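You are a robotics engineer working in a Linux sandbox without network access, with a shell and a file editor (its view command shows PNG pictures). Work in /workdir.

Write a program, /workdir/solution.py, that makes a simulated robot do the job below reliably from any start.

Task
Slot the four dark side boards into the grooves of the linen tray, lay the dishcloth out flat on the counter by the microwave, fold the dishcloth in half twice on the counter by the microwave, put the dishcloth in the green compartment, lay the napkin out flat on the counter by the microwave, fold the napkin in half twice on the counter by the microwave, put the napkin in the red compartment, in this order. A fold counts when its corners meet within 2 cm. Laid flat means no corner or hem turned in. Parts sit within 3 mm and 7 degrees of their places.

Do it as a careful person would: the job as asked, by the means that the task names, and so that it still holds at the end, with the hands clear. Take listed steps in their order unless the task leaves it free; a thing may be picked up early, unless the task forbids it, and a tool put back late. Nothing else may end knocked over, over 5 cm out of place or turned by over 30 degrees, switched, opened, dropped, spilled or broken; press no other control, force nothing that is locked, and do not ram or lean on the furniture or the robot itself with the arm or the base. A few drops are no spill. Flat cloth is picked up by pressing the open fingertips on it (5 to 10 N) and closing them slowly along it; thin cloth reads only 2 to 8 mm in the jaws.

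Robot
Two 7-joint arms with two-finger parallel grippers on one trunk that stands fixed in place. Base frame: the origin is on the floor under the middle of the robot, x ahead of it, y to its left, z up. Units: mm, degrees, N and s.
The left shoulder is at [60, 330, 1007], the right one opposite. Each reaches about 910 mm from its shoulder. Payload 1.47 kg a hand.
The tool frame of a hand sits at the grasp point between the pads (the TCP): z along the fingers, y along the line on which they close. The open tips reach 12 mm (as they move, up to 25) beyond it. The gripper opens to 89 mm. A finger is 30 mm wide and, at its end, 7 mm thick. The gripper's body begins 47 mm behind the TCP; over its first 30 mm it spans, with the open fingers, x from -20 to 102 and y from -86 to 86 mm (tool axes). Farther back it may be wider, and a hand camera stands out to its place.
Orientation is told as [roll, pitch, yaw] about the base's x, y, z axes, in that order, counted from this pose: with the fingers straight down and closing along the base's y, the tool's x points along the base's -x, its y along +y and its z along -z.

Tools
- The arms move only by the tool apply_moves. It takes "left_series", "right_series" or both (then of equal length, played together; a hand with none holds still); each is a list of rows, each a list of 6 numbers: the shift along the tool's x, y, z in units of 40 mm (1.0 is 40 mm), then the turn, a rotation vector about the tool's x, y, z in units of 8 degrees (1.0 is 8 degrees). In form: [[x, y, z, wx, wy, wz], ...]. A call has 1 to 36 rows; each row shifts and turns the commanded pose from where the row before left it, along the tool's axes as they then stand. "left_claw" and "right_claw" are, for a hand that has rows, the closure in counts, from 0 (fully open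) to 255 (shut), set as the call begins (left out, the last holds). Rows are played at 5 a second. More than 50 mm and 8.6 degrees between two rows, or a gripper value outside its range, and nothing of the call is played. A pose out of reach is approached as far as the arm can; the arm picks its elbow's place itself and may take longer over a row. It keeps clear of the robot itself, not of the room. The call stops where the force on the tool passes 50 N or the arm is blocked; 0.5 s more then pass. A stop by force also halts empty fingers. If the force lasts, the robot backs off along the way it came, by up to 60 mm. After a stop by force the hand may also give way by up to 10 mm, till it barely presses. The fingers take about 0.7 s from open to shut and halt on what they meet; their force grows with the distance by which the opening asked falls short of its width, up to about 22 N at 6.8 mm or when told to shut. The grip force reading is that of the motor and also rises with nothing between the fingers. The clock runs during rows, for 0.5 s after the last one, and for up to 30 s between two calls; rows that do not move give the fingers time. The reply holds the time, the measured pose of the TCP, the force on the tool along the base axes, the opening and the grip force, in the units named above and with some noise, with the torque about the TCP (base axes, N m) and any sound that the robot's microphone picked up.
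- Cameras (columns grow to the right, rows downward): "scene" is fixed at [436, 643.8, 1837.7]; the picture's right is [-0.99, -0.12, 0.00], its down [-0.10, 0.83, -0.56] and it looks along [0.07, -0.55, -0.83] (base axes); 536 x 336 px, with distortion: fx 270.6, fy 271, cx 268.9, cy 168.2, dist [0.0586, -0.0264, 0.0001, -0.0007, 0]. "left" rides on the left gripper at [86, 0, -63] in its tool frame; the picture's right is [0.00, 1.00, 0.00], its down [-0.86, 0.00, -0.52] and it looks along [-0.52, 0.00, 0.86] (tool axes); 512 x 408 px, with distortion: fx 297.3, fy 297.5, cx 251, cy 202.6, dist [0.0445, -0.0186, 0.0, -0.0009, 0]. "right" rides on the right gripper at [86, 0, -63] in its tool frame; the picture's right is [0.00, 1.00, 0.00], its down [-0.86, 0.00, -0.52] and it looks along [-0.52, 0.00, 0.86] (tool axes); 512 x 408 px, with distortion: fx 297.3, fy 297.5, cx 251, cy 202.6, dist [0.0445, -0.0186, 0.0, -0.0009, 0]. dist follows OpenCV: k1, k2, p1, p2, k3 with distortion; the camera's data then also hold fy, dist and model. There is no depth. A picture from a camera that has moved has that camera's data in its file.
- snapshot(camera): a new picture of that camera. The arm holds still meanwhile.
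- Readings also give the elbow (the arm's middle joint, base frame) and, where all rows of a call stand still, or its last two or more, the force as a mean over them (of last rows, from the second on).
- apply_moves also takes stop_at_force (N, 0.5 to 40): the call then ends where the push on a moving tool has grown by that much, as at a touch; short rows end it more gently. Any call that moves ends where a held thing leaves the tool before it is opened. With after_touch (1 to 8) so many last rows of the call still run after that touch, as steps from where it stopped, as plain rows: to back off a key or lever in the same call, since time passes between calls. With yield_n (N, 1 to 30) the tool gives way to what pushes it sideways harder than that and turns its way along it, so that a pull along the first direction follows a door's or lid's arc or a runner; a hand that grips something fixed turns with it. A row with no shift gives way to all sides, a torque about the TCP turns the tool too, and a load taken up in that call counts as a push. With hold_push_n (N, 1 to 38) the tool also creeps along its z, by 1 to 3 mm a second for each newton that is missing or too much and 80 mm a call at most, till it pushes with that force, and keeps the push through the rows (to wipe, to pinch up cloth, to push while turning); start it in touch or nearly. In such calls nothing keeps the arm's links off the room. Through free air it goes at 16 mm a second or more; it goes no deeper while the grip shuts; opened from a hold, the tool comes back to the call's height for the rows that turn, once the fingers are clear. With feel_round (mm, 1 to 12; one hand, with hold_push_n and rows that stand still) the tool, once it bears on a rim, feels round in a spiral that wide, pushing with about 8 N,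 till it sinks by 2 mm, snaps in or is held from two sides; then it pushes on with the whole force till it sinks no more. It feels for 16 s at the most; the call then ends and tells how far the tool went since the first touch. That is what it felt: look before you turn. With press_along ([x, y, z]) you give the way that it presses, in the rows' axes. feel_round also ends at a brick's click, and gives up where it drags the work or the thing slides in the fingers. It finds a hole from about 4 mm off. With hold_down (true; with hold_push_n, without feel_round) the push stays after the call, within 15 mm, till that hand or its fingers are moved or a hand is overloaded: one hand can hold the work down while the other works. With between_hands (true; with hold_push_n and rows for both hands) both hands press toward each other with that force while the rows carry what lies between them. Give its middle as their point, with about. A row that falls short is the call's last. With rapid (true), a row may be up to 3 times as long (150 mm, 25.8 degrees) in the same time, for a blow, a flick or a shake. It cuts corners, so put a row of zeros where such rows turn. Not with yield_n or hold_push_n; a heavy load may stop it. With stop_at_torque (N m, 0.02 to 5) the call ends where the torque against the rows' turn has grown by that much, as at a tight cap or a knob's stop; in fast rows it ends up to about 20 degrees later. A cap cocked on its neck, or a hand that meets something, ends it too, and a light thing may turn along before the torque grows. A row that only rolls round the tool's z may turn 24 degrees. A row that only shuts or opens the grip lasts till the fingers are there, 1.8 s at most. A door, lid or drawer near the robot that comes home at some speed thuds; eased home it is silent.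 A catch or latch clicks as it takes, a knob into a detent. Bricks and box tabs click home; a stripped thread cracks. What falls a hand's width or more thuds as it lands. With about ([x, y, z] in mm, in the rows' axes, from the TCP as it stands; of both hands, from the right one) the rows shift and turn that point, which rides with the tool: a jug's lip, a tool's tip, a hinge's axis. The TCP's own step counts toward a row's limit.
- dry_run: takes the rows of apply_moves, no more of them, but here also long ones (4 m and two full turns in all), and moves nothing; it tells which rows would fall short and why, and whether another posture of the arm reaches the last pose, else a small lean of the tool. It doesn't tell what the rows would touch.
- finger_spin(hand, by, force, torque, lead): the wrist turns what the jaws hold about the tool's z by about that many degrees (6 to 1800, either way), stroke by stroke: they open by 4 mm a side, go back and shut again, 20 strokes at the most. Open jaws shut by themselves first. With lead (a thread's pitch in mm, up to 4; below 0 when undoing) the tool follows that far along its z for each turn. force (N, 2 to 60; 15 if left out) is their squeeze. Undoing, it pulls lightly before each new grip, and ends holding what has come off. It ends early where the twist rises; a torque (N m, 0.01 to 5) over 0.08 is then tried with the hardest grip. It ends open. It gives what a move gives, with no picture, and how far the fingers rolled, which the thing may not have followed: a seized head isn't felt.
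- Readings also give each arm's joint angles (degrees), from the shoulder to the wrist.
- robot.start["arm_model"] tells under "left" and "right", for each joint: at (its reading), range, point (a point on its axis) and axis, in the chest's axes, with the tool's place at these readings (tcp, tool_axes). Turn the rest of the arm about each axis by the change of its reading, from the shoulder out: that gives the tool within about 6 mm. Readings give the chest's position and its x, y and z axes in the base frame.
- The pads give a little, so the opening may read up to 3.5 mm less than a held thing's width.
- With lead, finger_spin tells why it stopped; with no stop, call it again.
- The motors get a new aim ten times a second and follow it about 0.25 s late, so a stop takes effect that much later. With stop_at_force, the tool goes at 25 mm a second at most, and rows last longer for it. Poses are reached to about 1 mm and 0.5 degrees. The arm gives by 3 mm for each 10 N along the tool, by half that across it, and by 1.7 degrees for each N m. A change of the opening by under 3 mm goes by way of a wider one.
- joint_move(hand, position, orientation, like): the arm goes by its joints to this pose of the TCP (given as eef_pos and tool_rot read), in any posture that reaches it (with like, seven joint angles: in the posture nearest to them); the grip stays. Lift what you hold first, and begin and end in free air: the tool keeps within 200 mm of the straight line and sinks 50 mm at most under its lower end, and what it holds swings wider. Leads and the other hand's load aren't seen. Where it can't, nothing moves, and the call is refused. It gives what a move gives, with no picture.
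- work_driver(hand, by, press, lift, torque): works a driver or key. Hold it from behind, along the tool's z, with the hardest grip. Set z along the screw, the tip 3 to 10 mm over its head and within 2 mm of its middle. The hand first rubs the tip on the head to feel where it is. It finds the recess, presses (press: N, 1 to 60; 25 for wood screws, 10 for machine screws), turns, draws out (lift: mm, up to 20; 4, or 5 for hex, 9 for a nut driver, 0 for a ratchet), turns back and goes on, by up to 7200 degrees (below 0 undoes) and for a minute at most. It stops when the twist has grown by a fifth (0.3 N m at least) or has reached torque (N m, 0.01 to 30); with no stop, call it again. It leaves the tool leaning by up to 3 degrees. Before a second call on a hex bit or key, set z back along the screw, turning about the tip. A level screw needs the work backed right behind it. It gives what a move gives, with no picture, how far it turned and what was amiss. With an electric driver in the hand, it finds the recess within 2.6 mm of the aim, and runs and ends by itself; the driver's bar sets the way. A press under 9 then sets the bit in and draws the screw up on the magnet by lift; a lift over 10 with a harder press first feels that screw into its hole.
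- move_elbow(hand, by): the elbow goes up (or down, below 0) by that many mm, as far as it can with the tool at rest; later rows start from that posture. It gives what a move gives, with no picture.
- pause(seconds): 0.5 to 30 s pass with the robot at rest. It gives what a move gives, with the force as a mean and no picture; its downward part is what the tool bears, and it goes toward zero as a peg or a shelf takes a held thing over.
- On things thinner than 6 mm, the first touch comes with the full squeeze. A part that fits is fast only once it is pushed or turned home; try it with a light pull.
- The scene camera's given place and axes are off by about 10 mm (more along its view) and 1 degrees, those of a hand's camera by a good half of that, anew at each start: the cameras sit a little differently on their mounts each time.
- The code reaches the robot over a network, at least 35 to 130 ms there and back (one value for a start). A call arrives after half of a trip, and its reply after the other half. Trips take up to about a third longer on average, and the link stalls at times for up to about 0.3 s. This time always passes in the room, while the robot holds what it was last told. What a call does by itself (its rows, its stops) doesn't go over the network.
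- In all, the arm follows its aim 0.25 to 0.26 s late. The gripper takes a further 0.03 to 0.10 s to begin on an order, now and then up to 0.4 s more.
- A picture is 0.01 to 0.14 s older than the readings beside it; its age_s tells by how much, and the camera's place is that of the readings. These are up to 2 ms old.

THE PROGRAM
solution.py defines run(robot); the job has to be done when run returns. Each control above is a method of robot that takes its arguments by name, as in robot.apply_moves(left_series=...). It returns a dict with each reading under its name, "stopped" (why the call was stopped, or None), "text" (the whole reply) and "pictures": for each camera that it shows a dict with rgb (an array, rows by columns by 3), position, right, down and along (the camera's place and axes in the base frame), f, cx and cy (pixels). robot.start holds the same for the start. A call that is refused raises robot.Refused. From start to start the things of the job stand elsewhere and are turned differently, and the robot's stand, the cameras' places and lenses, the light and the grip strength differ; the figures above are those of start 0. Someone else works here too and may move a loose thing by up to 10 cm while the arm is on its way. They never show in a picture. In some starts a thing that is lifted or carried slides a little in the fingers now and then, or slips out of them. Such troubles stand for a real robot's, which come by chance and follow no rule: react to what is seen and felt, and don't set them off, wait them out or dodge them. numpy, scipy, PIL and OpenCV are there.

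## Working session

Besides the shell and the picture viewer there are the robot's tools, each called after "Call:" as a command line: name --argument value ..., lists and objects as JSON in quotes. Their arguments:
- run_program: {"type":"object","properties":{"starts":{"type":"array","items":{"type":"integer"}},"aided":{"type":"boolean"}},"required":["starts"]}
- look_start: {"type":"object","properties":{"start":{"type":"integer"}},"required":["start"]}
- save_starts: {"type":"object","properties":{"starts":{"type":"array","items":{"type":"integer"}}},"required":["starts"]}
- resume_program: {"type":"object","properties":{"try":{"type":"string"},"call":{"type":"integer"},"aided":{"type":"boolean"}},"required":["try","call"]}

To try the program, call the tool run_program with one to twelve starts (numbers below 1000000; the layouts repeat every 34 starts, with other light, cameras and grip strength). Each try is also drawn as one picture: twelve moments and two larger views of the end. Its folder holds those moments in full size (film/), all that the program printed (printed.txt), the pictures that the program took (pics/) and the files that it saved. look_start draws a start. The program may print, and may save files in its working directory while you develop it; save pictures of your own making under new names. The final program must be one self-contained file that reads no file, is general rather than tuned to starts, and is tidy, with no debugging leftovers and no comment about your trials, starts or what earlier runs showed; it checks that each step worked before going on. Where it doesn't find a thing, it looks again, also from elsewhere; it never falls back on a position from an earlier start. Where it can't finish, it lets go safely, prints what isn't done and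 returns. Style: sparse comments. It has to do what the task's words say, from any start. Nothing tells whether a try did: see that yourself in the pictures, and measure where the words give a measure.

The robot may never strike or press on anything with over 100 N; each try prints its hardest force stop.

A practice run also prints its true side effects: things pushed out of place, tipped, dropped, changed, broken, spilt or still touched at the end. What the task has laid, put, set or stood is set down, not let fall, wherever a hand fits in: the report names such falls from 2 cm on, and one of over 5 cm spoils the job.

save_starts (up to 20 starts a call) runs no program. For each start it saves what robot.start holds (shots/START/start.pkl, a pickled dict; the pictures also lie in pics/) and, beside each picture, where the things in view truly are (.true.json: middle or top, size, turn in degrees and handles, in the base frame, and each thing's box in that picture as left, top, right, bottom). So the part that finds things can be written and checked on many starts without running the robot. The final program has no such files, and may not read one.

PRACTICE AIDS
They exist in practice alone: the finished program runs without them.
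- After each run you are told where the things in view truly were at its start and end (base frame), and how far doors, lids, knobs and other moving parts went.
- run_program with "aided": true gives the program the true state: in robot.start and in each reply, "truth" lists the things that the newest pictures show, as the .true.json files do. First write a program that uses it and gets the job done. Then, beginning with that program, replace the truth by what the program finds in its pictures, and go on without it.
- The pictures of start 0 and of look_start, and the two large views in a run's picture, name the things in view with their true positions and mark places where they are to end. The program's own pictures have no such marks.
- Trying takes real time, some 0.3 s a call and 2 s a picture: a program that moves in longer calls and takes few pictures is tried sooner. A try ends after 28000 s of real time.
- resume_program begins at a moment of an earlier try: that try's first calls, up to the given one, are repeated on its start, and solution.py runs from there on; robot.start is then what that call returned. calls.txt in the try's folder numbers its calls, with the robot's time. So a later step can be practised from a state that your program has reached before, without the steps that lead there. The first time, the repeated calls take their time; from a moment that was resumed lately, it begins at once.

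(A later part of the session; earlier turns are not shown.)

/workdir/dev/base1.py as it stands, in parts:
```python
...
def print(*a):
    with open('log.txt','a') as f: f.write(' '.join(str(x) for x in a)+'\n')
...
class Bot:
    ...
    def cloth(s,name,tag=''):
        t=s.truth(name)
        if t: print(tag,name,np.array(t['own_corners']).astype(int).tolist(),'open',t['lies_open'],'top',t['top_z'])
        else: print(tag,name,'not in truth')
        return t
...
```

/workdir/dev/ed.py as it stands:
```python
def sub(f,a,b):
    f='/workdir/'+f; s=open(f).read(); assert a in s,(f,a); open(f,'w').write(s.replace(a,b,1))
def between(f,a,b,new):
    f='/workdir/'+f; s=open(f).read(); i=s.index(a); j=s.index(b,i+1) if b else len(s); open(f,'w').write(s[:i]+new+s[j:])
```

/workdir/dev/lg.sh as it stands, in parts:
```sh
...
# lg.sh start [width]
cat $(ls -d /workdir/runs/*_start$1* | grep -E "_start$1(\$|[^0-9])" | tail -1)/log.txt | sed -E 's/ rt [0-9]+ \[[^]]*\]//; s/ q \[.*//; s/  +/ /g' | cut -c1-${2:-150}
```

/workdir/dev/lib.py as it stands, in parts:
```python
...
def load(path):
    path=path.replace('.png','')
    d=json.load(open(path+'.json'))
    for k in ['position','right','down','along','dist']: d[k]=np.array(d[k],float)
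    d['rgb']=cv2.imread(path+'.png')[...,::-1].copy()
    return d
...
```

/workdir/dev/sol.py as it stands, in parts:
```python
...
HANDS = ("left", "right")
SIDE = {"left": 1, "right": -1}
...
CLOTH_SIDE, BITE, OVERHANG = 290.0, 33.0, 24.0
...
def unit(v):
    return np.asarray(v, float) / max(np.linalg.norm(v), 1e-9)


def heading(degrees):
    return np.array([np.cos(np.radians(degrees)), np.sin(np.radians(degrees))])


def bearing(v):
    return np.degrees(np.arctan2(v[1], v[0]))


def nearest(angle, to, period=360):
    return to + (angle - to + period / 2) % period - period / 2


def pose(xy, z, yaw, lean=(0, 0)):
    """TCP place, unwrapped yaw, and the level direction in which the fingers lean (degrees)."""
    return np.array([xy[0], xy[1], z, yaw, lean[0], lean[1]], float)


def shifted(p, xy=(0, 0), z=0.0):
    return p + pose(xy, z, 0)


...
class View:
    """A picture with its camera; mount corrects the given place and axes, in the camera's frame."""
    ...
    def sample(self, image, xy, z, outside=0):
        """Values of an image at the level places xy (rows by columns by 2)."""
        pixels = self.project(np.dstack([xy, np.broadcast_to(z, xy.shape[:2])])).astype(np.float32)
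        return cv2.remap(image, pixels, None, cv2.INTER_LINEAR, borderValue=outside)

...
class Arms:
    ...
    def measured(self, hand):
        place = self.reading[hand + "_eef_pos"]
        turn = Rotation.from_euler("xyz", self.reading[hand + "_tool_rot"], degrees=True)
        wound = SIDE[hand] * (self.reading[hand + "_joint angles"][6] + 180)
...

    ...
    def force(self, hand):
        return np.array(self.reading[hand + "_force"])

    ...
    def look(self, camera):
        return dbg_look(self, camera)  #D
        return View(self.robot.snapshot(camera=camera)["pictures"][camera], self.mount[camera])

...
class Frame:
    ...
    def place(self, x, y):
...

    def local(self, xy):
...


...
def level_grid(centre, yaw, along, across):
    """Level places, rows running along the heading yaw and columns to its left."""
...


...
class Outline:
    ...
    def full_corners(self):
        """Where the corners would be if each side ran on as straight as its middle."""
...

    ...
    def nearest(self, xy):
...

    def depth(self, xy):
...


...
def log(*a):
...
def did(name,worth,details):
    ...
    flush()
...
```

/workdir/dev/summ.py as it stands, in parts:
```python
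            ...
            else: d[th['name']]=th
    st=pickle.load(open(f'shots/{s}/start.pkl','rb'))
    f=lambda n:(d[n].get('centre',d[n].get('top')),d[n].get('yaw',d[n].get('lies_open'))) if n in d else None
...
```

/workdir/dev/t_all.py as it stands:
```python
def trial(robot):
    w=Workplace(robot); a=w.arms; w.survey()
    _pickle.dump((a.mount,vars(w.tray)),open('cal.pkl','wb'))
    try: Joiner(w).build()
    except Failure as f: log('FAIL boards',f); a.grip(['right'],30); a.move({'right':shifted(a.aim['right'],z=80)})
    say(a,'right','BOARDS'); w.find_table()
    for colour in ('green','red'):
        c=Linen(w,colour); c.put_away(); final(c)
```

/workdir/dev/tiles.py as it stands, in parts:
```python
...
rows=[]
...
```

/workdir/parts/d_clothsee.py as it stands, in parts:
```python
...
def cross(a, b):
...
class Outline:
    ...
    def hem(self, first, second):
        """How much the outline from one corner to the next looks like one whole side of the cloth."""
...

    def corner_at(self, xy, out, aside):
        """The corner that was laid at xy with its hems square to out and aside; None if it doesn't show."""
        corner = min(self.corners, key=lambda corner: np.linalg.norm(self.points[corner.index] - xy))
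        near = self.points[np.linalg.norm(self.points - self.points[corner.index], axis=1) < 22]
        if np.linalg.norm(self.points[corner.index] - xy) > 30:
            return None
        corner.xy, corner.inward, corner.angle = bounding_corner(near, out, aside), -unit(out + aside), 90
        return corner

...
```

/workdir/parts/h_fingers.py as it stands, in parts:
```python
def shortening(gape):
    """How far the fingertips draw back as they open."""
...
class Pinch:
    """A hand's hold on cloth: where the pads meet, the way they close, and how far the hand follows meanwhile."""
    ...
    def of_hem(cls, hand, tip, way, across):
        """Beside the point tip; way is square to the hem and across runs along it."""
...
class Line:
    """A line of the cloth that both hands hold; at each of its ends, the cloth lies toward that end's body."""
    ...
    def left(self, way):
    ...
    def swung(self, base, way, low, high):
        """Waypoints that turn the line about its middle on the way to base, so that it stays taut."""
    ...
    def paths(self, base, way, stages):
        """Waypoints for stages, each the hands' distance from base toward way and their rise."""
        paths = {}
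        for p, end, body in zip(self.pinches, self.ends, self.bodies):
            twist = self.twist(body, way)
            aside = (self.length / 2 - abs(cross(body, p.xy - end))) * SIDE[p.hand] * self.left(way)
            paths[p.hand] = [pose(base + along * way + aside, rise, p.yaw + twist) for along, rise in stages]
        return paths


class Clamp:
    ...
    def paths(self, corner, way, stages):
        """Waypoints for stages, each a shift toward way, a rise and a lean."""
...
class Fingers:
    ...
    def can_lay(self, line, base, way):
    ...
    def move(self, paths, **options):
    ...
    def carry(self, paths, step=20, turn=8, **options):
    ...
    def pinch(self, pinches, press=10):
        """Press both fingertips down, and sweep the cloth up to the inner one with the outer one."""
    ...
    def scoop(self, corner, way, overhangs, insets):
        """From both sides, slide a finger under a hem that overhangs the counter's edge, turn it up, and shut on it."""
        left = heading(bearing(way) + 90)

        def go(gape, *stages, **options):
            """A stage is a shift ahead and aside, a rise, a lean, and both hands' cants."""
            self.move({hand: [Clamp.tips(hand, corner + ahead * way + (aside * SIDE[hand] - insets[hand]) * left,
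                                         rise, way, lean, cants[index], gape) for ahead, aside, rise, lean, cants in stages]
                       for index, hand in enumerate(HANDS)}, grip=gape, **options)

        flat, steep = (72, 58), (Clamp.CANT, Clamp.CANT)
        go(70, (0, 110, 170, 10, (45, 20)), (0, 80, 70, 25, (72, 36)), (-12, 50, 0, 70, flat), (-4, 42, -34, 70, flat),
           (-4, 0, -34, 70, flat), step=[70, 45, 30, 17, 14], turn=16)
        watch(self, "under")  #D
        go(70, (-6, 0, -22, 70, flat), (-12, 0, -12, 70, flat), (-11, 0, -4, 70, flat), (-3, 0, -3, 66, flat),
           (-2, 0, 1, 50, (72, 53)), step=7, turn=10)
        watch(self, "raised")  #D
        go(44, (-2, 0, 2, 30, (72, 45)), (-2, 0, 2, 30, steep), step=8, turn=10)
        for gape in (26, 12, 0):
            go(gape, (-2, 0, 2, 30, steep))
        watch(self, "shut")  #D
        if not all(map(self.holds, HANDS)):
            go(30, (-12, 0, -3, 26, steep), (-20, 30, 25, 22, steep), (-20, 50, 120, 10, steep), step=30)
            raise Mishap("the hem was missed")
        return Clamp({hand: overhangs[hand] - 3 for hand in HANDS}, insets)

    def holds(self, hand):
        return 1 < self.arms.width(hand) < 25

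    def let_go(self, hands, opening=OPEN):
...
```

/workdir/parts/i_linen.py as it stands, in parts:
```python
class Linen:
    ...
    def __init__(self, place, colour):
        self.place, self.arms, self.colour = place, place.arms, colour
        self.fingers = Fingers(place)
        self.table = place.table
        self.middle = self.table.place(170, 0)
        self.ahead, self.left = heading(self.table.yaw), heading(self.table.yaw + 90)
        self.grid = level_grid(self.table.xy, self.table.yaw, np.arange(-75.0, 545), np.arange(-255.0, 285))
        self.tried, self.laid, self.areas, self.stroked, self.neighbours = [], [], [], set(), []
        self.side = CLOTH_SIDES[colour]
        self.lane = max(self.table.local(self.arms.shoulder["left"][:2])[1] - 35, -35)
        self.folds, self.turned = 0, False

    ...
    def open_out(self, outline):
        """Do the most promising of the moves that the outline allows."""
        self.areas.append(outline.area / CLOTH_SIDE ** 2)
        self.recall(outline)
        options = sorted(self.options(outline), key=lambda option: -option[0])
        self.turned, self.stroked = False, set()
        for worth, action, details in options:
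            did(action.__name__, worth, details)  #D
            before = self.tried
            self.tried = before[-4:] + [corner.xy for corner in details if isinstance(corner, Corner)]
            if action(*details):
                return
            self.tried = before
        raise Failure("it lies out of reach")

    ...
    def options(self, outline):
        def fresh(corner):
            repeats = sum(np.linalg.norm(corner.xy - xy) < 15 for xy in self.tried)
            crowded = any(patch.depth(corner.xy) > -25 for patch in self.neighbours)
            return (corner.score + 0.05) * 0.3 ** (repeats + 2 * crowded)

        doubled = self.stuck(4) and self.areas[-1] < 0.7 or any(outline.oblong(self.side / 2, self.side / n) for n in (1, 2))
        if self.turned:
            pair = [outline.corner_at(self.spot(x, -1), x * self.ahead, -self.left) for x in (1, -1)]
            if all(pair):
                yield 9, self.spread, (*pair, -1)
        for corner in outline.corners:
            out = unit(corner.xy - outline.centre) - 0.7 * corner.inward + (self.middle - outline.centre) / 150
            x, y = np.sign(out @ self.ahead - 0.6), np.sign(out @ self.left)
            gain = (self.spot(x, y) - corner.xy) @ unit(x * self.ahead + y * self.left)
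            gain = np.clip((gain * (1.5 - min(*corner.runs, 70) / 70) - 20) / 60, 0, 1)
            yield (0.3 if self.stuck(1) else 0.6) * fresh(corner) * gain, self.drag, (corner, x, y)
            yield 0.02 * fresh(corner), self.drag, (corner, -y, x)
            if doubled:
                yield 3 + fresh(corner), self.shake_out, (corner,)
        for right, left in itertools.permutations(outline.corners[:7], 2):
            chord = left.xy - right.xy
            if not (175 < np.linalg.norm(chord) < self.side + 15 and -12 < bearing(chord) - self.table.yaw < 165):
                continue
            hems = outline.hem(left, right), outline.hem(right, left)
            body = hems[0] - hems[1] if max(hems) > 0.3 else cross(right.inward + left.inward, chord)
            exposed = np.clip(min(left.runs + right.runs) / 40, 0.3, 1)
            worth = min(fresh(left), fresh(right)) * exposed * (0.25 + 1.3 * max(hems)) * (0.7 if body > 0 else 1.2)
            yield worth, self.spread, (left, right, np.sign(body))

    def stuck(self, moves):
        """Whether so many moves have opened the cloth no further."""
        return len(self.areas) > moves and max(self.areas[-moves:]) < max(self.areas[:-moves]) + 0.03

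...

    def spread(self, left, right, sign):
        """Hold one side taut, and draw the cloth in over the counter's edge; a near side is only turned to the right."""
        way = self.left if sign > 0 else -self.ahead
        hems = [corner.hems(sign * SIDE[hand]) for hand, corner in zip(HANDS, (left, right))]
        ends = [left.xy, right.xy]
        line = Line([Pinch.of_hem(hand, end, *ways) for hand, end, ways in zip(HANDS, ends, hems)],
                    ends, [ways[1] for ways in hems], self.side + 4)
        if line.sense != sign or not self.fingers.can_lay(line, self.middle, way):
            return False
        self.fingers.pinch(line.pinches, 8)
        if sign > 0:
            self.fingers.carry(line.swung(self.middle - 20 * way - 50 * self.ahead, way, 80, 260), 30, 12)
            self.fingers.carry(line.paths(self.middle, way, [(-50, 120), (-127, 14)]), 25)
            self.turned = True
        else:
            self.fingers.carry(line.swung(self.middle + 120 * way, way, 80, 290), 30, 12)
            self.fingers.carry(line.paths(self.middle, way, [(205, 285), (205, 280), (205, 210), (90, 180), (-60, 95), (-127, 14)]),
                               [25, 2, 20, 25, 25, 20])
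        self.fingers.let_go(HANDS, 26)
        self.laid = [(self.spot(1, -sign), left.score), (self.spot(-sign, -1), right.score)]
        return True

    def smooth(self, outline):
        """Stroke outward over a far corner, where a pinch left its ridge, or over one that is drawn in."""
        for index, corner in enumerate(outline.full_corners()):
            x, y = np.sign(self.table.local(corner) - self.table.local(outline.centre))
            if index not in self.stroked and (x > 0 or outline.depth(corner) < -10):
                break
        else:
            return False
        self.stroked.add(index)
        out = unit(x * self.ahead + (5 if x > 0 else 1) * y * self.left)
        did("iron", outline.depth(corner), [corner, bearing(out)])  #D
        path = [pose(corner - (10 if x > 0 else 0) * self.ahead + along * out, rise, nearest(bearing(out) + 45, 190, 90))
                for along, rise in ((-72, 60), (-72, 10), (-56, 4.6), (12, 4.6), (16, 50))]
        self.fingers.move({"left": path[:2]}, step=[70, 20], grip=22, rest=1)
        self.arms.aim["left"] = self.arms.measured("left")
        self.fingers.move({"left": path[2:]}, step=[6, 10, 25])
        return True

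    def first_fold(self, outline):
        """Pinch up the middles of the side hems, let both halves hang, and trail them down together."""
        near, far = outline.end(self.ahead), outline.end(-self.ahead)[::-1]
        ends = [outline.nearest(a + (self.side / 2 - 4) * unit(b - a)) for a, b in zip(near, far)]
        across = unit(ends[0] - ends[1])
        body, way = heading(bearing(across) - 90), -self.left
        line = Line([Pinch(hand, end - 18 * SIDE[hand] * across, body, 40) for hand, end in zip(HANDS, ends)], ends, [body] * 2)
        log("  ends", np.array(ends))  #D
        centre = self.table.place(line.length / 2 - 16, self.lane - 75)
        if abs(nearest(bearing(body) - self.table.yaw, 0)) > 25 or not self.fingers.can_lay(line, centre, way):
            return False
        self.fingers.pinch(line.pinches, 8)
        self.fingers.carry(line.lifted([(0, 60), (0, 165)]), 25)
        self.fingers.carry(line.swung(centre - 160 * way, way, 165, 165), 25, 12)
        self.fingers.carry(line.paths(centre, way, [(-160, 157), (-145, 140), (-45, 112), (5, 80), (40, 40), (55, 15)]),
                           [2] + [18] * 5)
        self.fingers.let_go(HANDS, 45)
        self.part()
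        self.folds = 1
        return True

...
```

Call:
run_program --starts '[14,33]' --aided true

```text
start 14: the program ran to its end; ended at 10 s after 4 calls; force stops 1, the hardest at 52 N; side effects: none; picture: runs/048_start14/film.png
truly, at the start (base frame, mm): side board middle [454.0, -439.0, 942.0], turned 5.0 degrees; side board middle [457.0, -473.0, 942.0], turned 5.0 degrees; side board middle [460.0, -507.0, 942.0], turned 5.0 degrees; side board middle [463.0, -540.0, 942.0], turned 5.0 degrees; dishcloth middle [581.0, 100.0, 929.0], its own corners [[541.0, 193.0, 929.0], [648.0, 129.0, 911.0], [643.0, 96.0, 920.0], [466.0, 121.0, 911.0]], 26% lying open; counter by the microwave top [580.0, 200.0, 910.0], turned -90.0 degrees; green compartment top [452.0, -292.0, 926.0], turned -90.0 degrees; napkin middle [725.0, 343.0, 933.0], its own corners [[736.0, 319.0, 911.0], [701.0, 238.0, 913.0], [746.0, 274.0, 911.0], [726.0, 427.0, 911.0]], 20% lying open; red compartment top [452.0, -98.0, 926.0], turned -90.0 degrees; linen tray middle [455.0, -195.0, 933.0], turned -90.0 degrees; slotted rack middle [458.0, -490.0, 918.0], turned -85.0 degrees; bread slice middle [660.0, -163.0, 928.0]; bread slice middle [662.0, -319.0, 928.0]
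truly, at the end (base frame, mm): side board middle [454.0, -439.0, 942.0], turned 5.0 degrees; side board middle [457.0, -473.0, 942.0], turned 5.0 degrees; side board middle [460.0, -507.0, 942.0], turned 5.0 degrees; side board middle [463.0, -540.0, 942.0], turned 5.0 degrees; dishcloth middle [581.0, 100.0, 929.0], its own corners [[541.0, 193.0, 929.0], [648.0, 129.0, 911.0], [643.0, 96.0, 920.0], [466.0, 121.0, 911.0]], 26% lying open; counter by the microwave top [580.0, 200.0, 910.0], turned -90.0 degrees; green compartment top [452.0, -292.0, 926.0], turned -90.0 degrees; napkin middle [725.0, 343.0, 933.0], its own corners [[736.0, 319.0, 911.0], [701.0, 238.0, 913.0], [746.0, 274.0, 911.0], [726.0, 427.0, 911.0]], 20% lying open; red compartment top [452.0, -98.0, 926.0], turned -90.0 degrees; left cabinet drawer middle [542.0, 155.0, 778.0], slid to 0.0 (shut 0.0, open 475.0); linen tray middle [455.0, -195.0, 933.0], turned -90.0 degrees
truly, parts that move: left cabinet drawer slides from 0 (shut) to 475 (open) mm: 0 at the start, 0 to 0 on the way, 0 at the end

start 33: the program ran to its end; ended at 56 s after 24 calls; force stops 0; side effects: none; picture: runs/048_start33/film.png
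truly, at the start (base frame, mm): side board middle [516.0, -280.0, 942.0], turned 2.0 degrees; side board middle [517.0, -314.0, 942.0], turned 2.0 degrees; side board middle [518.0, -348.0, 942.0], turned 2.0 degrees; side board middle [520.0, -382.0, 942.0], turned 2.0 degrees; dishcloth middle [631.0, 250.0, 929.0], its own corners [[591.0, 343.0, 929.0], [698.0, 279.0, 911.0], [693.0, 246.0, 920.0], [516.0, 271.0, 911.0]], 26% lying open; counter by the microwave top [630.0, 350.0, 910.0], turned -90.0 degrees; green compartment top [502.0, -142.0, 926.0], turned -90.0 degrees; napkin middle [775.0, 493.0, 933.0], its own corners [[786.0, 469.0, 911.0], [751.0, 388.0, 913.0], [796.0, 424.0, 911.0], [776.0, 577.0, 911.0]], 20% lying open; red compartment top [502.0, 52.0, 926.0], turned -90.0 degrees; linen tray middle [505.0, -45.0, 933.0], turned -90.0 degrees
truly, at the end (base frame, mm): side board middle [516.0, -280.0, 942.0], turned 2.0 degrees; side board middle [517.0, -314.0, 942.0], turned 2.0 degrees; side board middle [518.0, -348.0, 942.0], turned 2.0 degrees; side board middle [520.0, -382.0, 942.0], turned 2.0 degrees; dishcloth middle [631.0, 250.0, 929.0], its own corners [[591.0, 343.0, 929.0], [698.0, 279.0, 911.0], [693.0, 246.0, 920.0], [516.0, 271.0, 911.0]], 26% lying open; counter by the microwave top [630.0, 350.0, 910.0], turned -90.0 degrees; green compartment top [502.0, -142.0, 926.0], turned -90.0 degrees; napkin middle [775.0, 493.0, 933.0], its own corners [[786.0, 469.0, 911.0], [751.0, 388.0, 913.0], [796.0, 424.0, 911.0], [776.0, 577.0, 911.0]], 20% lying open; red compartment top [502.0, 52.0, 926.0], turned -90.0 degrees; cheddar strip middle [457.0, -472.0, 920.0], turned -2.0 degrees; slotted rack middle [518.0, -331.0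, 918.0], turned -88.0 degrees; cheddar strip middle [553.0, -472.0, 920.0], turned 2.0 degrees; ham strip middle [457.0, -544.0, 921.0], turned -2.0 degrees; ham strip middle [553.0, -544.0, 921.0], turned 2.0 degrees; filling tray middle [505.0, -580.0, 914.0], turned -90.0 degrees; tomato slice middle [457.0, -616.0, 921.0], turned -2.0 degrees
truly, parts that move: left cabinet drawer slides from 0 (shut) to 475 (open) mm: 0 at the start, 0 to 0 on the way, 0 at the end; microwave timer dial turns from 0 (shut) to 300 (open) degrees: 0 at the start, 0 to 0 on the way, 0 at the end; microwave power dial turns from 0 (shut) to 180 (open) degrees: 180 at the start, 180 to 180 on the way, 180 at the end; microwave door turns from 0 (shut) to 100 (open) degrees: 0 at the start, 0 to 0 on the way, 0 at the end; middle cabinet drawer slides from 0 (shut) to 475 (open) mm: 0 at the start, 0 to 0 on the way, 0 at the end
```

```bash
cd /workdir; for s in 14 33; do echo == $s; grep -v "^  \|^$" $(ls -d runs/*_start$s | tail -1)/log.txt | sed 's/, /,/g' | head -30 | cut -c1-180; done
```

```text
== 14
STOP 10.40 stopped in row 23 (left hand): the force on the tool passed its limit at 52 N (the readings are from after the stop); the commanded pose is now the measured one
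10.40 (39,3,202,[19,-89,-98,166,-22,65,-161]) (22,2,309,[69,31,-2,149,7,-80,-72])
<run_path>.Mishap: stopped in row 23 (left hand): the force on the tool passed its limit at 52 N (the readings are from after the stop); the commanded pose is now the measured one
== 33
11.70 (17,37,261,[35,-90,-99,157,-19,59,-162]) (1,1,370,[105,50,-49,134,1,-68,-37])
under
15.20 (1,1,276,[44,-84,-92,153,-9,59,-142]) (1,0,361,[101,30,-48,135,-15,-46,-26])
raised
17.30 (1,1,218,[31,-68,-66,164,-10,47,-113]) (1,1,377,[78,17,-28,128,-44,-21,1])
18.60 (1,1,212,[29,-69,-67,166,-10,48,-114]) (1,1,371,[83,16,-31,130,-40,-22,-2])
19.80 (1,1,206,[27,-70,-67,167,-11,49,-114]) (1,1,368,[85,17,-33,131,-37,-23,-4])
20.60 (1,1,202,[26,-70,-67,167,-11,49,-115]) (0,1,365,[87,17,-34,132,-35,-23,-5])
shut
23.90 (3,0,327,[29,-63,-44,143,7,88,-86]) (1,1,414,[-30,35,102,122,-34,25,-4])
27.00 (3,1,563,[117,-44,-109,81,4,84,-85]) (3,1,629,[7,64,73,50,-27,62,-40])
31.00 (1,0,227,[34,-58,-64,163,5,38,-129]) (1,1,388,[58,17,-3,130,-10,-22,-38])
34.30 (2,0,466,[58,-31,-64,110,17,86,-94]) (3,1,539,[-12,38,80,90,-17,42,-30])
42.20 (2,1,400,[78,2,-37,122,63,27,-107]) (2,1,335,[-96,70,109,140,-36,45,-63])
43.40 (3,1,363,[80,0,-34,128,71,20,-115]) (2,1,289,[-102,72,107,149,-40,41,-64])
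laid
44.50 (2,1,363,[80,0,-34,128,71,20,-115]) (2,0,289,[-102,72,107,149,-40,41,-64])
46.90 (3,1,412,[75,-11,-31,123,35,27,-81]) (2,1,354,[-98,72,124,136,-30,55,-58])
47.80 (6,0,412,[70,-20,-29,124,26,34,-76]) (3,1,392,[-100,74,127,128,-27,65,-61])
52.30 (4,0,525,[25,-27,-11,95,-10,91,12]) (2,2,531,[-118,21,126,92,-17,100,7])
untwisted [-118,21,126,92,-17,100,7] r t 55.70 rt 88 [461.6,-389.7,1178.6,-180.4,-0.1,0.2] F [-0.4,0.0,0.1] w 88.70 0.10 q [-5,-10,-3,93,0,98,-8]
```

```bash
cd /workdir; python3 - <<'P'
import json,glob
seen={}
for s in range(34):
    tray=None; dr=None
    for f in glob.glob(f'shots/{s}/pics/*.true.json'):
        for t in json.load(open(f))['things']:
            if t['name']=='linen tray': tray=t['centre']
            if t['name']=='left cabinet drawer': dr=t
    if dr:
        k=json.dumps({a:b for a,b in dr.items() if a not in('box','name')})
        seen.setdefault((tuple(tray),k),[]).append(s)
for k,v in seen.items(): print(v,k[0],k[1][:330])
P
P=runs/048_start33/pics; ls $P; python3 - <<'P'
import cv2,numpy as np,glob
a=cv2.imread('/workdir/runs/048_start14/film.png')[600:1000,710:1210]
fs=sorted(glob.glob('/workdir/runs/048_start33/pics/*scene.png'))[1:]
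ims=[cv2.resize(cv2.imread(f),(638,400)) for f in fs]
cv2.imwrite('/workdir/dev/v.png',np.hstack([a]+ims))
P
```

```text
000_left.json
000_left.png
000_right.json
000_right.png
000_scene.json
000_scene.png
004_left.json
004_left.png
007_scene.json
007_scene.png
014_scene.json
014_scene.png
032_left.json
032_left.png
```

View /workdir/dev/v.png

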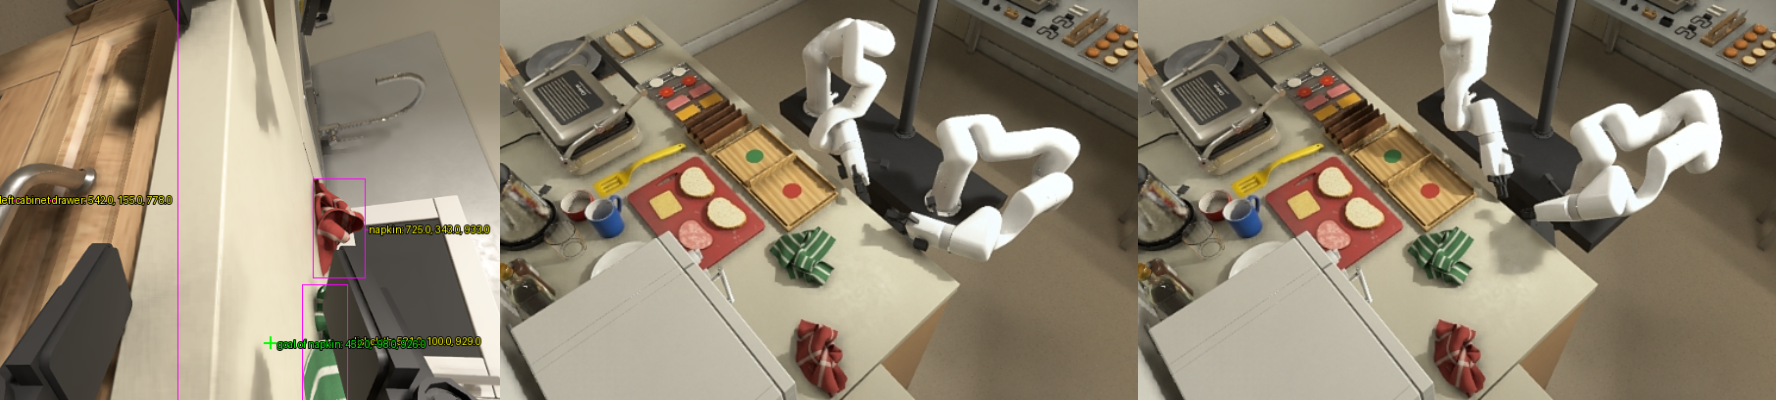

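```bash
cd /workdir; cat > /tmp/e.py <<'P'
import sys,pickle; sys.path.insert(0,'/workdir/dev')
from sol import *
ims=[]
for s in range(34):
    v=View(pickle.load(open(f'shots/{s}/start.pkl','rb'))['pictures']['scene'])
    g=level_grid(np.array([-150.,330]),0,np.arange(560,-560,-7.),np.arange(560,-560,-7.))
    im=v.sample(v.rgb,g,910)[...,::-1].copy()
    cv2.circle(im,(80,80-30),52,(0,0,255),1); cv2.putText(im,str(s),(2,14),0,0.5,(0,255,255),1); ims.append(im)
ims+=[ims[0]*0]*2
cv2.imwrite('dev/v.png',np.vstack([np.hstack(ims[i:i+9]) for i in range(0,36,9)]))
P
python3 /tmp/e.py
```

```text
(no output)
```

View /workdir/dev/v.png

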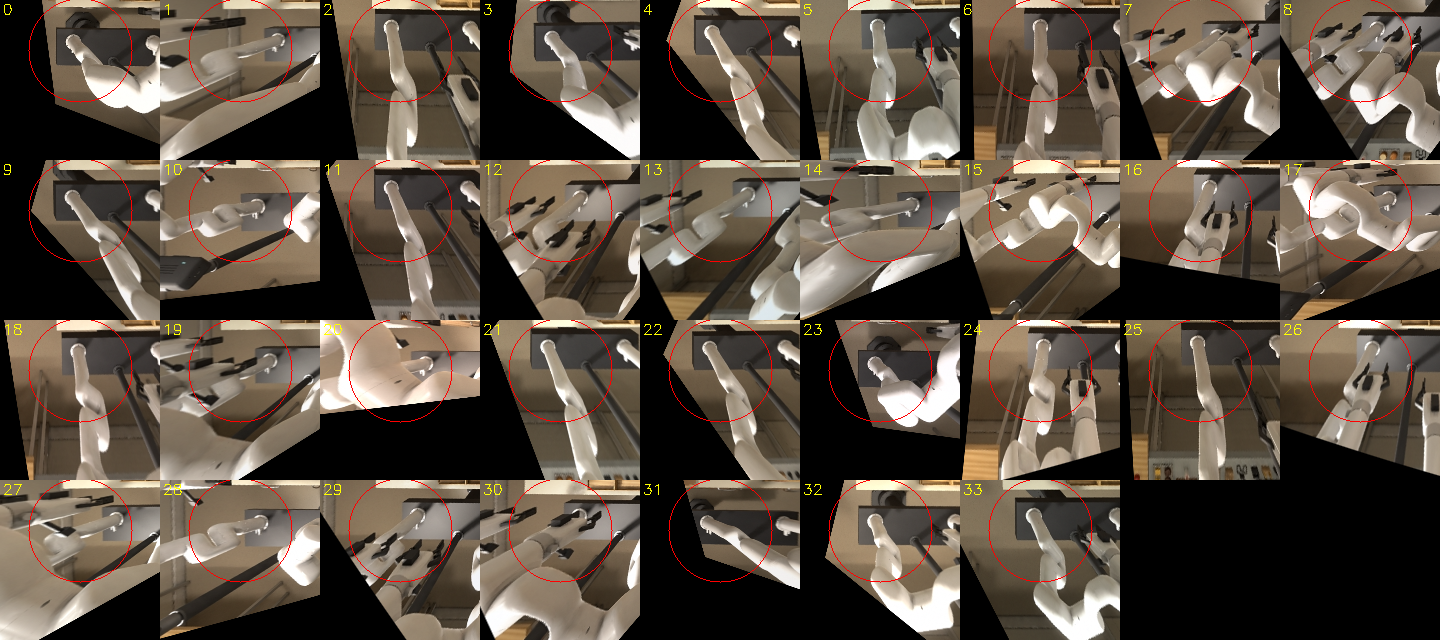

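```bash
cd /workdir; python3 - <<'P'
import sys; sys.path.insert(0,'dev')
from ed import *
s=open('parts/h_fingers.py').read()
s=s.replace('flat, steep = (72, 58)','flat, steep = (65, 58)').replace('(72, 36)','(65, 36)').replace('(72, 53)','(65, 53)').replace('(72, 45)','(65, 45)').replace('-34, 70, flat','-32, 70, flat')
open('parts/h_fingers.py','w').write(s)
sub('parts/h_fingers.py','    def holds(','''    def pat(self, corner, out):
        """Pat the cloth down with the left fingertips, step by step outward to its corner."""
        yaw = nearest(bearing(out) + 90, 190, 180)
        self.move({"left": [pose(corner - 60 * out, rise, yaw) for rise in (70, 16)]}, step=[70, 20], grip=0, rest=1)
        self.arms.aim["left"] = self.arms.measured("left")
        path = [pose(corner + (along + ahead) * out, rise, yaw)
                for along in range(-60, 0, 8) for ahead, rise in ((0, 16), (0, 0), (0, 0), (3, 16))]
        self.move({"left": path + [shifted(path[-1], z=54)]}, step=30)

    def splay(self, corner, out):
        """Hold the cloth down with one left fingertip, and open the other outward over its corner."""
        arms = self.arms
        tips = pose(corner - 66 * out, 0, nearest(bearing(out) + 90, 190, 180), 2.5 * out)
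        self.move({"left": [shifted(tips, z=rise) for rise in (70, 16)]}, step=[70, 20], grip=8, rest=1)
        arms.aim["left"] = arms.measured("left")
        self.move({"left": tips}, step=8)
        for gape in range(19, 75, 11):
            rise = 0.25 * (arms.force("left")[2] - 8) + shortening(gape - 11) - shortening(gape)
            arms.move({"left": shifted(arms.aim["left"], 5.5 * out, rise)}, grip=gape)
        arms.move({"left": shifted(arms.aim["left"], z=75)}, step=30)

    def holds(''')
between('parts/i_linen.py','    def smooth(','    def first_fold(','''    def smooth(self, outline):
        """Flatten the far corners, where the pinches left their ridges, and any corner that is drawn in."""
        self.smoothings += 1
        done = False
        for corner in outline.full_corners() if self.smoothings < 4 else ():
            x, y = np.sign(self.table.local(corner) - self.table.local(outline.centre))
            ridged = x > 0 and self.smoothings == 1
            if ridged or outline.depth(corner) < -9:
                out = unit(x * self.ahead + (2.2 if ridged else 1) * y * self.left)
                did("iron", outline.depth(corner), [corner, bearing(out)])  #D
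                (self.fingers.splay if _S.get("splay") else self.fingers.pat)(corner - 5 * ridged * self.ahead, out)
                done = True
        return done

''')
sub('parts/i_linen.py','self.tried, self.laid, self.areas, self.stroked, self.neighbours = [], [], [], set(), []','self.tried, self.laid, self.areas, self.neighbours = [], [], [], []')
sub('parts/i_linen.py','self.folds, self.turned = 0, False','self.folds, self.smoothings, self.turned = 0, 0, False')
sub('parts/i_linen.py','self.turned, self.stroked = False, set()','self.turned, self.smoothings = False, 0')
P
python3 dev/tiles.py 045 2,22,35,67,48 0.38 7 1:7
```

```text
(no output)
```

View /workdir/dev/v.png

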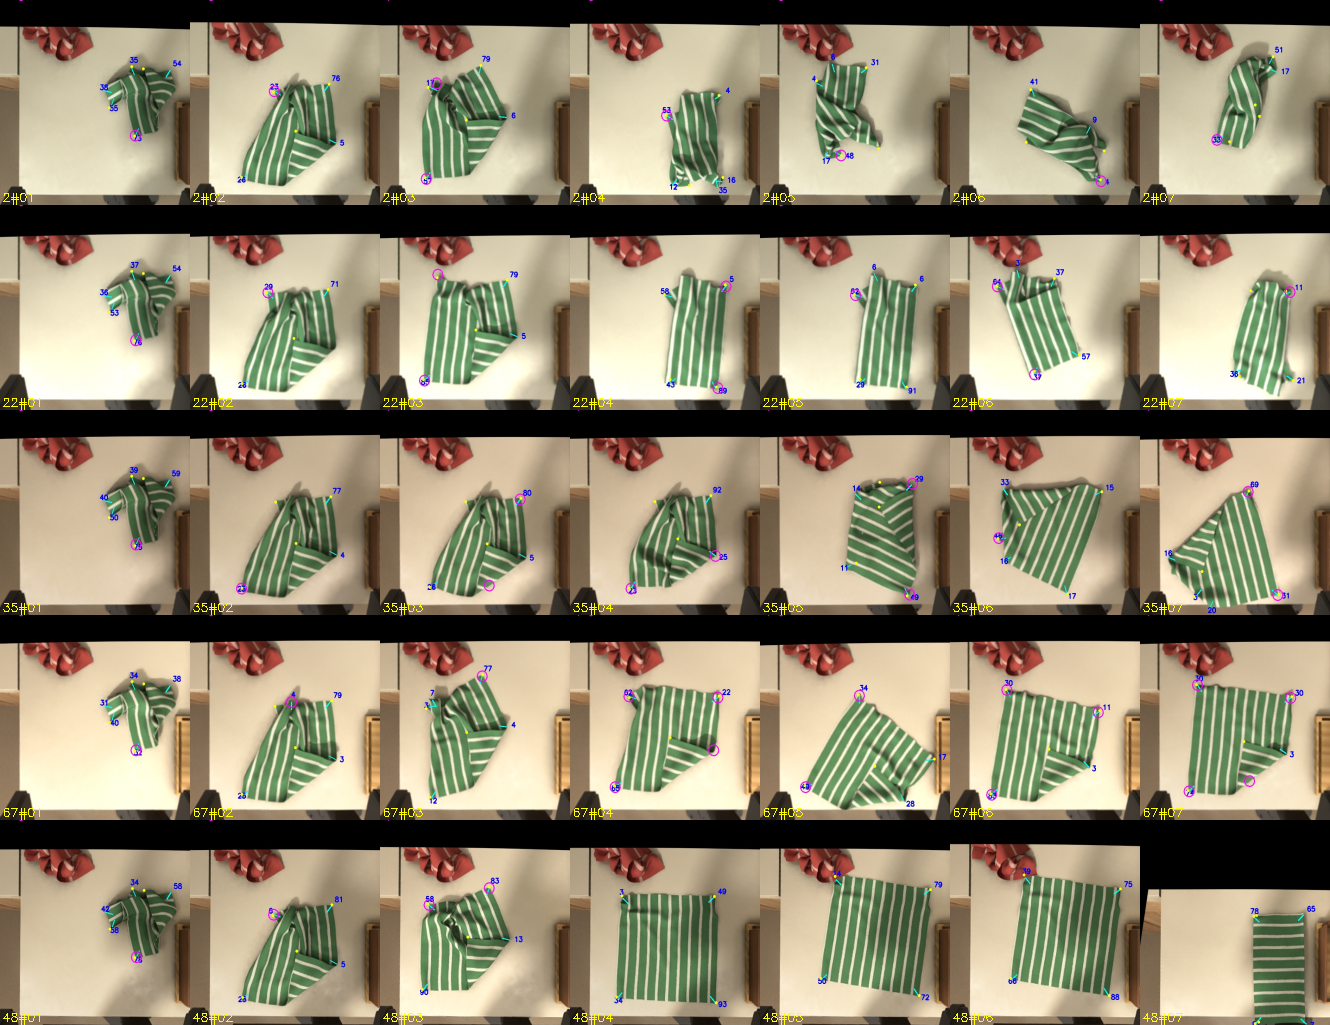

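```bash
cd /workdir; sed -n '/^see#4 /,/^see#5 /p' runs/045_start22/log.txt | grep -v "^see\|folded" | sed -E 's/ rt [0-9]+//' | cut -c1-260; python3 - <<'P'
import cv2,numpy as np
rows=[]
for r,s,lo in (('045',2,25),('045',7,14),('045',26,12),('045',48,14),('045',56,13),('043',34,12),('043',37,16)):
    ims=[]
    for n in range(lo,lo+9):
        a=cv2.imread(f'/workdir/runs/{r}_start{s}/tile{n:02d}.jpg'); a=cv2.resize(a[0:560,:500],(165,185),interpolation=cv2.INTER_AREA)
        cv2.putText(a,f'{s}#{n}',(2,181),0,0.4,(0,255,255),1); ims.append(a)
    rows.append(np.hstack(ims))
cv2.imwrite('/workdir/dev/v.png',np.vstack(rows))
P
```

```text
  do spread 9.00 [[659.0, 110.0], [391.0, 133.0], -1]
STOP 209.20 stopped in row 9 (right hand): the arm was blocked; the commanded pose is now the measured one
MISHAP stopped in row 9 (right hand): the arm was blocked; the commanded pose is now the measured one
STOP 211.40 stopped in row 2 (left hand): the arm was blocked (arm near the other arm); the commanded pose is now the measured one
```

View /workdir/dev/v.png

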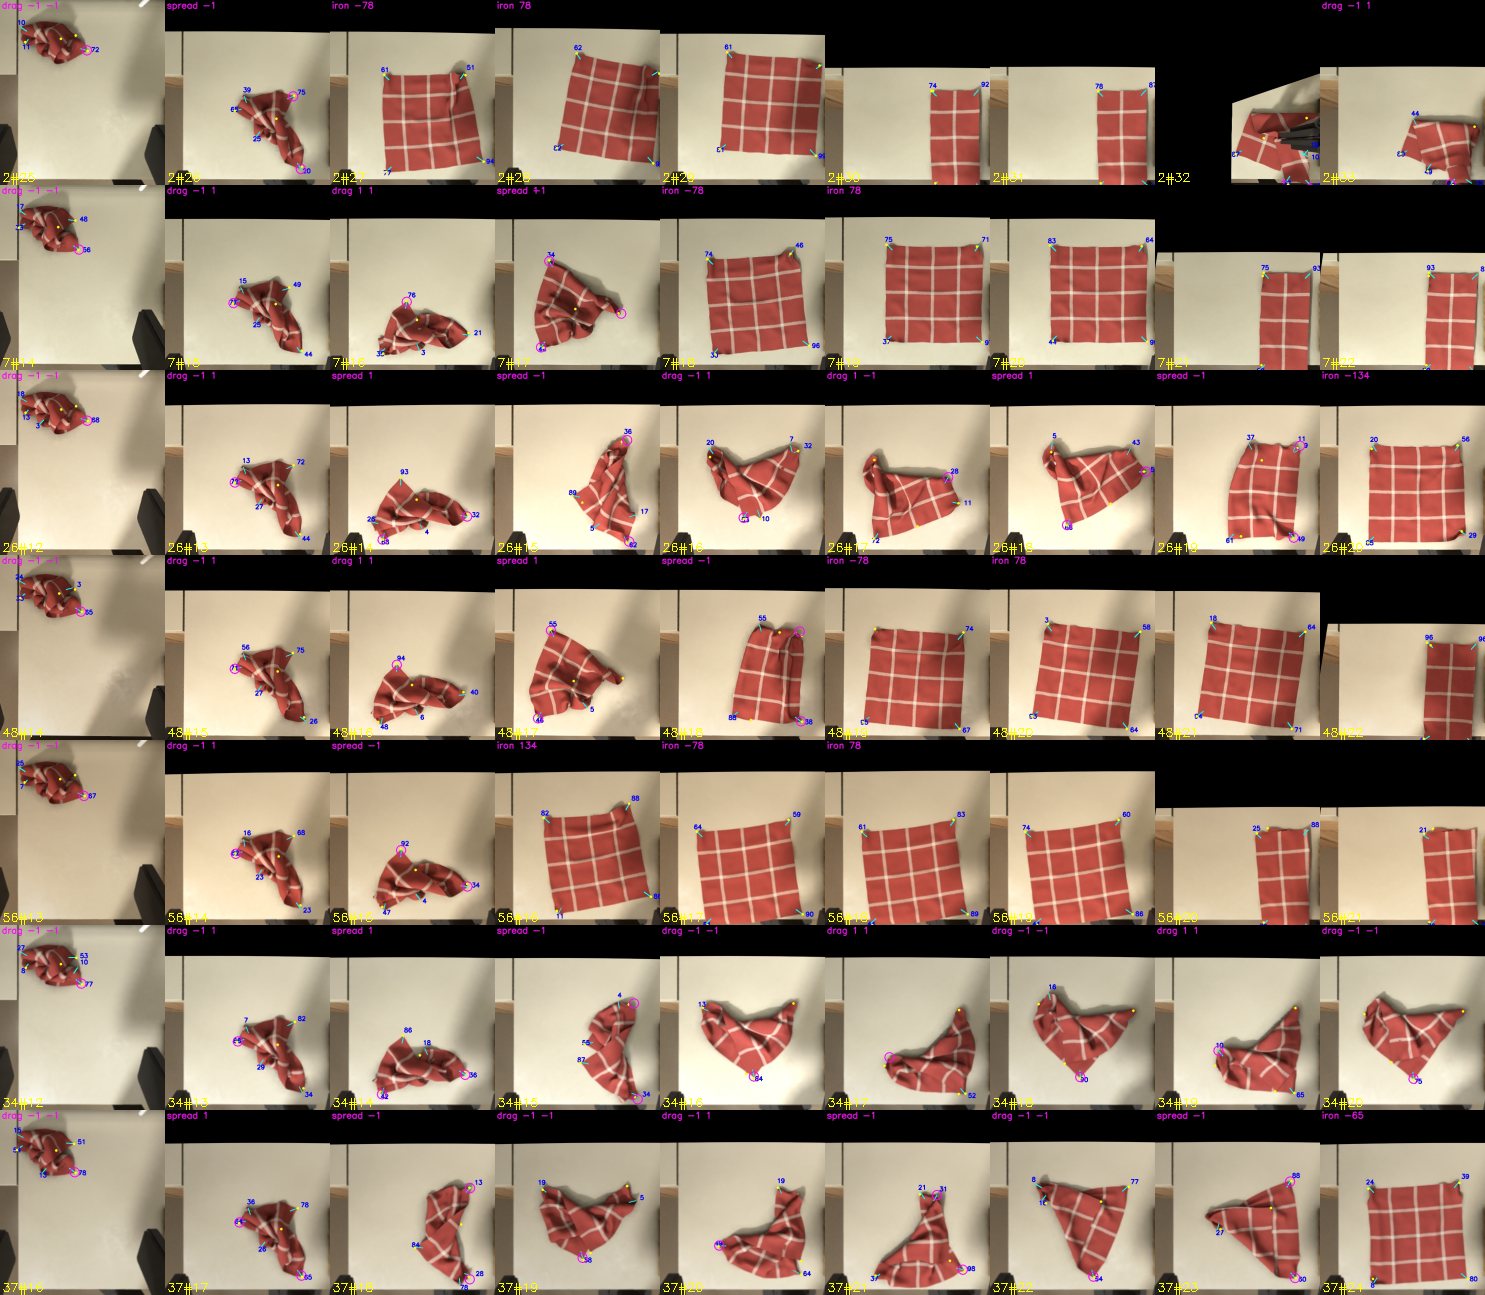

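```bash
cd /workdir; python3 - <<'P'
import sys; sys.path.insert(0,'dev')
from ed import *
F='parts/i_linen.py'
sub(F,'self.areas[-1] < 0.7 or','self.areas[-1] < 0.6 or')
between(F,'        if self.turned:','        for corner in outline.corners:','''        pair = [outline.corner_at(*where) for where in self.turned]
        if pair and all(pair):
            yield 9, self.spread, (*pair, -1)
''')
between(F,'            if not (175 <','    def stuck(','''            if not (175 < np.linalg.norm(chord) < self.side + 15 and -3 < bearing(chord) - self.table.yaw < 165):
                continue
            hems = outline.hem(left, right), outline.hem(right, left)
            body = hems[0] - hems[1] if max(hems) > 0.3 else cross(right.inward + left.inward, chord)
            exposed = np.clip(min(left.runs + right.runs) / 40, 0.3, 1)
            worth = min(fresh(left), fresh(right)) * exposed * outline.adjacent(left, right) * (1 + 0.3 * max(hems))
            yield worth * (0.35 if body > 0 else 1.5), self.spread, (left, right, np.sign(body))

''')
sub(F,'self.folds, self.smoothings, self.turned = 0, 0, False','self.folds, self.smoothings, self.turned = 0, 0, []')
sub(F,'self.turned, self.smoothings = False, 0','self.turned, self.smoothings = [], 0')
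between(F,'    def spread(','    def smooth(','''    def spread(self, left, right, sign):
        """Hold one side taut, and draw the cloth in over the counter's edge; a near side is only turned to the right."""
        base, way = (self.table.place(140, 15), heading(self.table.yaw + 108)) if sign > 0 else (self.middle, -self.ahead)
        corners = dict(zip(HANDS, (left, right)))
        bodies = [corner.hems(sign * SIDE[hand])[1] for hand, corner in corners.items()]
        for flips in itertools.product((sign, -sign), repeat=2):
            pinches = [Pinch.of_hem(hand, corners[hand].xy, *corners[hand].hems(flip * SIDE[hand]))
                       for hand, flip in zip(HANDS, flips)]
            line = Line(pinches, [left.xy, right.xy], bodies, self.side + 4)
            if line.sense == sign and self.fingers.can_lay(line, base, way):
                break
        else:
            return False
        if flips != (sign, sign): log("NOTE flips", *flips)  #D
        self.fingers.pinch(line.pinches, 8)
        if sign > 0:
            self.fingers.carry(line.swung(base - 20 * self.ahead, way, 80, 260), 30, 12)
            self.fingers.carry(line.paths(base, way, [(-59, 120), (-136, 14)]), 25)
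        else:
            self.fingers.carry(line.swung(base + 111 * way, way, 80, 290), 30, 12)
            self.fingers.carry(line.paths(base, way, [(196, 285), (196, 280), (196, 210), (81, 180), (-69, 95), (-136, 14)]),
                               [25, 2, 20, 25, 25, 20])
        self.fingers.let_go(HANDS, 26)
        ends = {hand: base - 136 * way + self.side / 2 * SIDE[hand] * line.left(way) for hand in HANDS}
        self.laid = [(ends[hand], corners[hand].score) for hand in HANDS]
        self.turned = [(ends[hand], SIDE[hand] * line.left(way), -way) for hand in HANDS if sign > 0]
        return True

''')
sub('parts/h_fingers.py','pose(base + along * way + aside, rise, p.yaw + twist)','pose(base + (along + (p.xy - end) @ body) * way + aside, rise, p.yaw + twist)')
sub('parts/d_clothsee.py','    def corner_at(','''    def adjacent(self, first, second):
        """How likely two corners are to share a side: the circle on a diagonal would hold the whole cloth."""
        squares = sum(((self.points - corner.xy) ** 2).sum(1) for corner in (first, second))
        if squares.max() > 2 * CLOTH_SIDE ** 2:
            return 1.0
        spans = [np.linalg.norm(third.xy - corner.xy) for corner in (first, second)
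                 for third in self.corners if third.score > 0.3 and third not in (first, second)]
        return np.interp(max(spans) / np.linalg.norm(first.xy - second.xy), (0.9, 1.1), (0.12, 0.8)) if spans else 0.45

    def corner_at(''')
sub('parts/d_clothsee.py','- xy) > 30:','- xy) > 35:')
P
dev/mk.sh dev/t_all.py; cat dev/pol.py | head -40; cat dev/mock.py | head -50
```

```text
# pol.py run starts tiles : what the policy would do now
import sys; sys.path.insert(0,'/workdir/dev')
from mock import *
for s in sys.argv[2].split(','):
  for f in sorted(glob.glob(f'/workdir/runs/{sys.argv[1]}_start{s}/k*.pkl')):
    k=pickle.load(open(f,'rb'))
    if k['kind']!='see' or str(k['tile']) not in sys.argv[3].split(','): continue
    R,w=setup(); t=k['tray']; w.table=Frame(*t['xy'],910,t['yaw']); w.tray=Tray(*w.table.place(145,-415),926,t['yaw']); c=Linen(w,k['colour']); o=Outline(k['extra'],True)
    if o.flat(): print(f'{s}#{k["tile"]} flat',c.in_place(o)); continue
    tc=np.array(k['truth']['own_corners'])[:,:2]
    def name(d):
        e=np.linalg.norm(tc-d.xy,axis=1); return '%d(%d)'%(e.argmin(),e.min())
    for worth,act,det in sorted(c.options(o),key=lambda x:-x[0]):
        if act(*det): print(f'{s}#{k["tile"]}',act.__name__,'%.2f'%worth,[name(d) if hasattr(d,'xy') else int(d) for d in det]); break
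import sys,os,pickle,glob; sys.path.insert(0,'/workdir/dev'); os.makedirs('/tmp/mock',exist_ok=True); os.chdir('/tmp/mock'); os.system('rm -f /tmp/mock/*')
import sol; from sol import *
from lib import load
class Robot:
    class Refused(Exception): pass
    def __init__(s):
        s.start=pickle.load(open('/workdir/shots/3/start.pkl','rb')); s.r=dict(s.start); s.t=0; s.arms=None
        s.P={h:np.array(s.start[h+'_eef_pos']) for h in HANDS}; s.R={h:Rotation.from_euler('xyz',s.start[h+'_tool_rot'],degrees=True).as_matrix()@FINGERS_DOWN for h in HANDS}; s.yaw={}
    def apply_moves(s,**k):
        r=dict(s.r); a=s.arms
        for h in HANDS:
            s.yaw.setdefault(h,a.aim[h][3]); worst=0
            for row in k.get(h+'_series',[]):
                row=np.array(row); m=3 if k.get('rapid') else 1
                assert np.linalg.norm(row[:3])*40<=50*m+.01 and np.linalg.norm(row[3:])*8<=8.6*m+.01,row
                s.P[h]=s.P[h]+s.R[h]@row[:3]*40; s.R[h]=s.R[h]@Rotation.from_rotvec(row[3:]*8,degrees=True).as_matrix()
                p=pose_of(s.P[h],s.R[h],s.yaw[h]); s.yaw[h]=p[3]; w=SIDE[h]*(p[3]-bearing(a.outward(h,p)))
                if (a.span(h,p)>ARM_SPAN+8 or abs(w-180)>175) and not worst: print('  reach',h,p.round(),round(a.span(h,p)),round(w)); worst=1
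                r[h+'_joint angles']=[0]*6+[w-180]
            if h+'_claw' in k: r[h+'_grip_width']=max(3,OPEN*(1-k[h+'_claw']/255))
            r[h+'_eef_pos']=s.P[h].tolist(); r[h+'_tool_rot']=Rotation.from_matrix(s.R[h]@FINGERS_DOWN).as_euler('xyz',degrees=True).tolist()
            r[h+'_force']=[0,0,max(0,936-s.P[h][2])*1.3]
        s.t+=0.5+0.2*max(len(k.get(h+'_series',[])) for h in HANDS); r['clock']=s.t; r['stopped']=None; s.r=r; return r
    def joint_move(s,**k): return s.r
    def snapshot(s,camera): return dict(pictures={camera:s.pic},truth=[])
def setup(off=(50,50)):
    R=Robot(); w=Workplace(R); R.arms=w.arms; w.tray=Tray(505+off[0],-145+off[1],926,0); w.counter=910; w.table=Frame(*w.tray.place(-145,415),910,0); w.left_edge=230; w.arms.move({h:w.rest_pose(h) for h in HANDS}); return R,w
def rect(c,yaw,a,b):
    k=[c+x*a/2*heading(yaw)+y*b/2*heading(yaw+90) for x,y in((-1,-1),(1,-1),(1,1),(-1,1))]
    return Outline(np.concatenate([np.linspace(k[i-1],k[i],int(np.linalg.norm(k[i]-k[i-1])),endpoint=False) for i in range(4)]),True)
if __name__=='__main__':
  for off in ((0,0),(50,50),(0,100),(-50,-50),(-50,50)):
    R,w=setup(off); c=Linen(w,'green'); T=w.tray; print(off)
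    R.pic=load(sorted(glob.glob('/workdir/runs/033_start3/pics/*left.png'))[-1]); c.see()
    o=rect(c.middle,0,284,284)
    for worth,act,det in c.options(o):
        if worth>0.3:
            ok=act(*det); print(' ',act.__name__,[(d.xy-T.xy).round().tolist() for d in det[:2]],det[2],ok,w.arms.aim['right'].round() if ok else ''); c.see()
    c.drag(o.corners[0],1,1)
    F=w.table; seq=iter([o,o,o,rect(F.place(160,-78),0,286,144),rect(F.place(160,-78),0,286,144),rect(F.place(118,-78),0,286,144),rect(F.place(112,-78),3,144,144),rect(F.place(47,-78),3,144,144),o])
    c.see=lambda: next(seq); c.outlines=lambda h,k:[]; w.relocate_tray=lambda *a:0; c.shake_out(o.corners[0]); sol.judge=lambda c,o:True; c.put_away(); c.recover()
  os.system('grep -E "MISHAP|SHORT" log.txt | cut -c1-100 | head')
```

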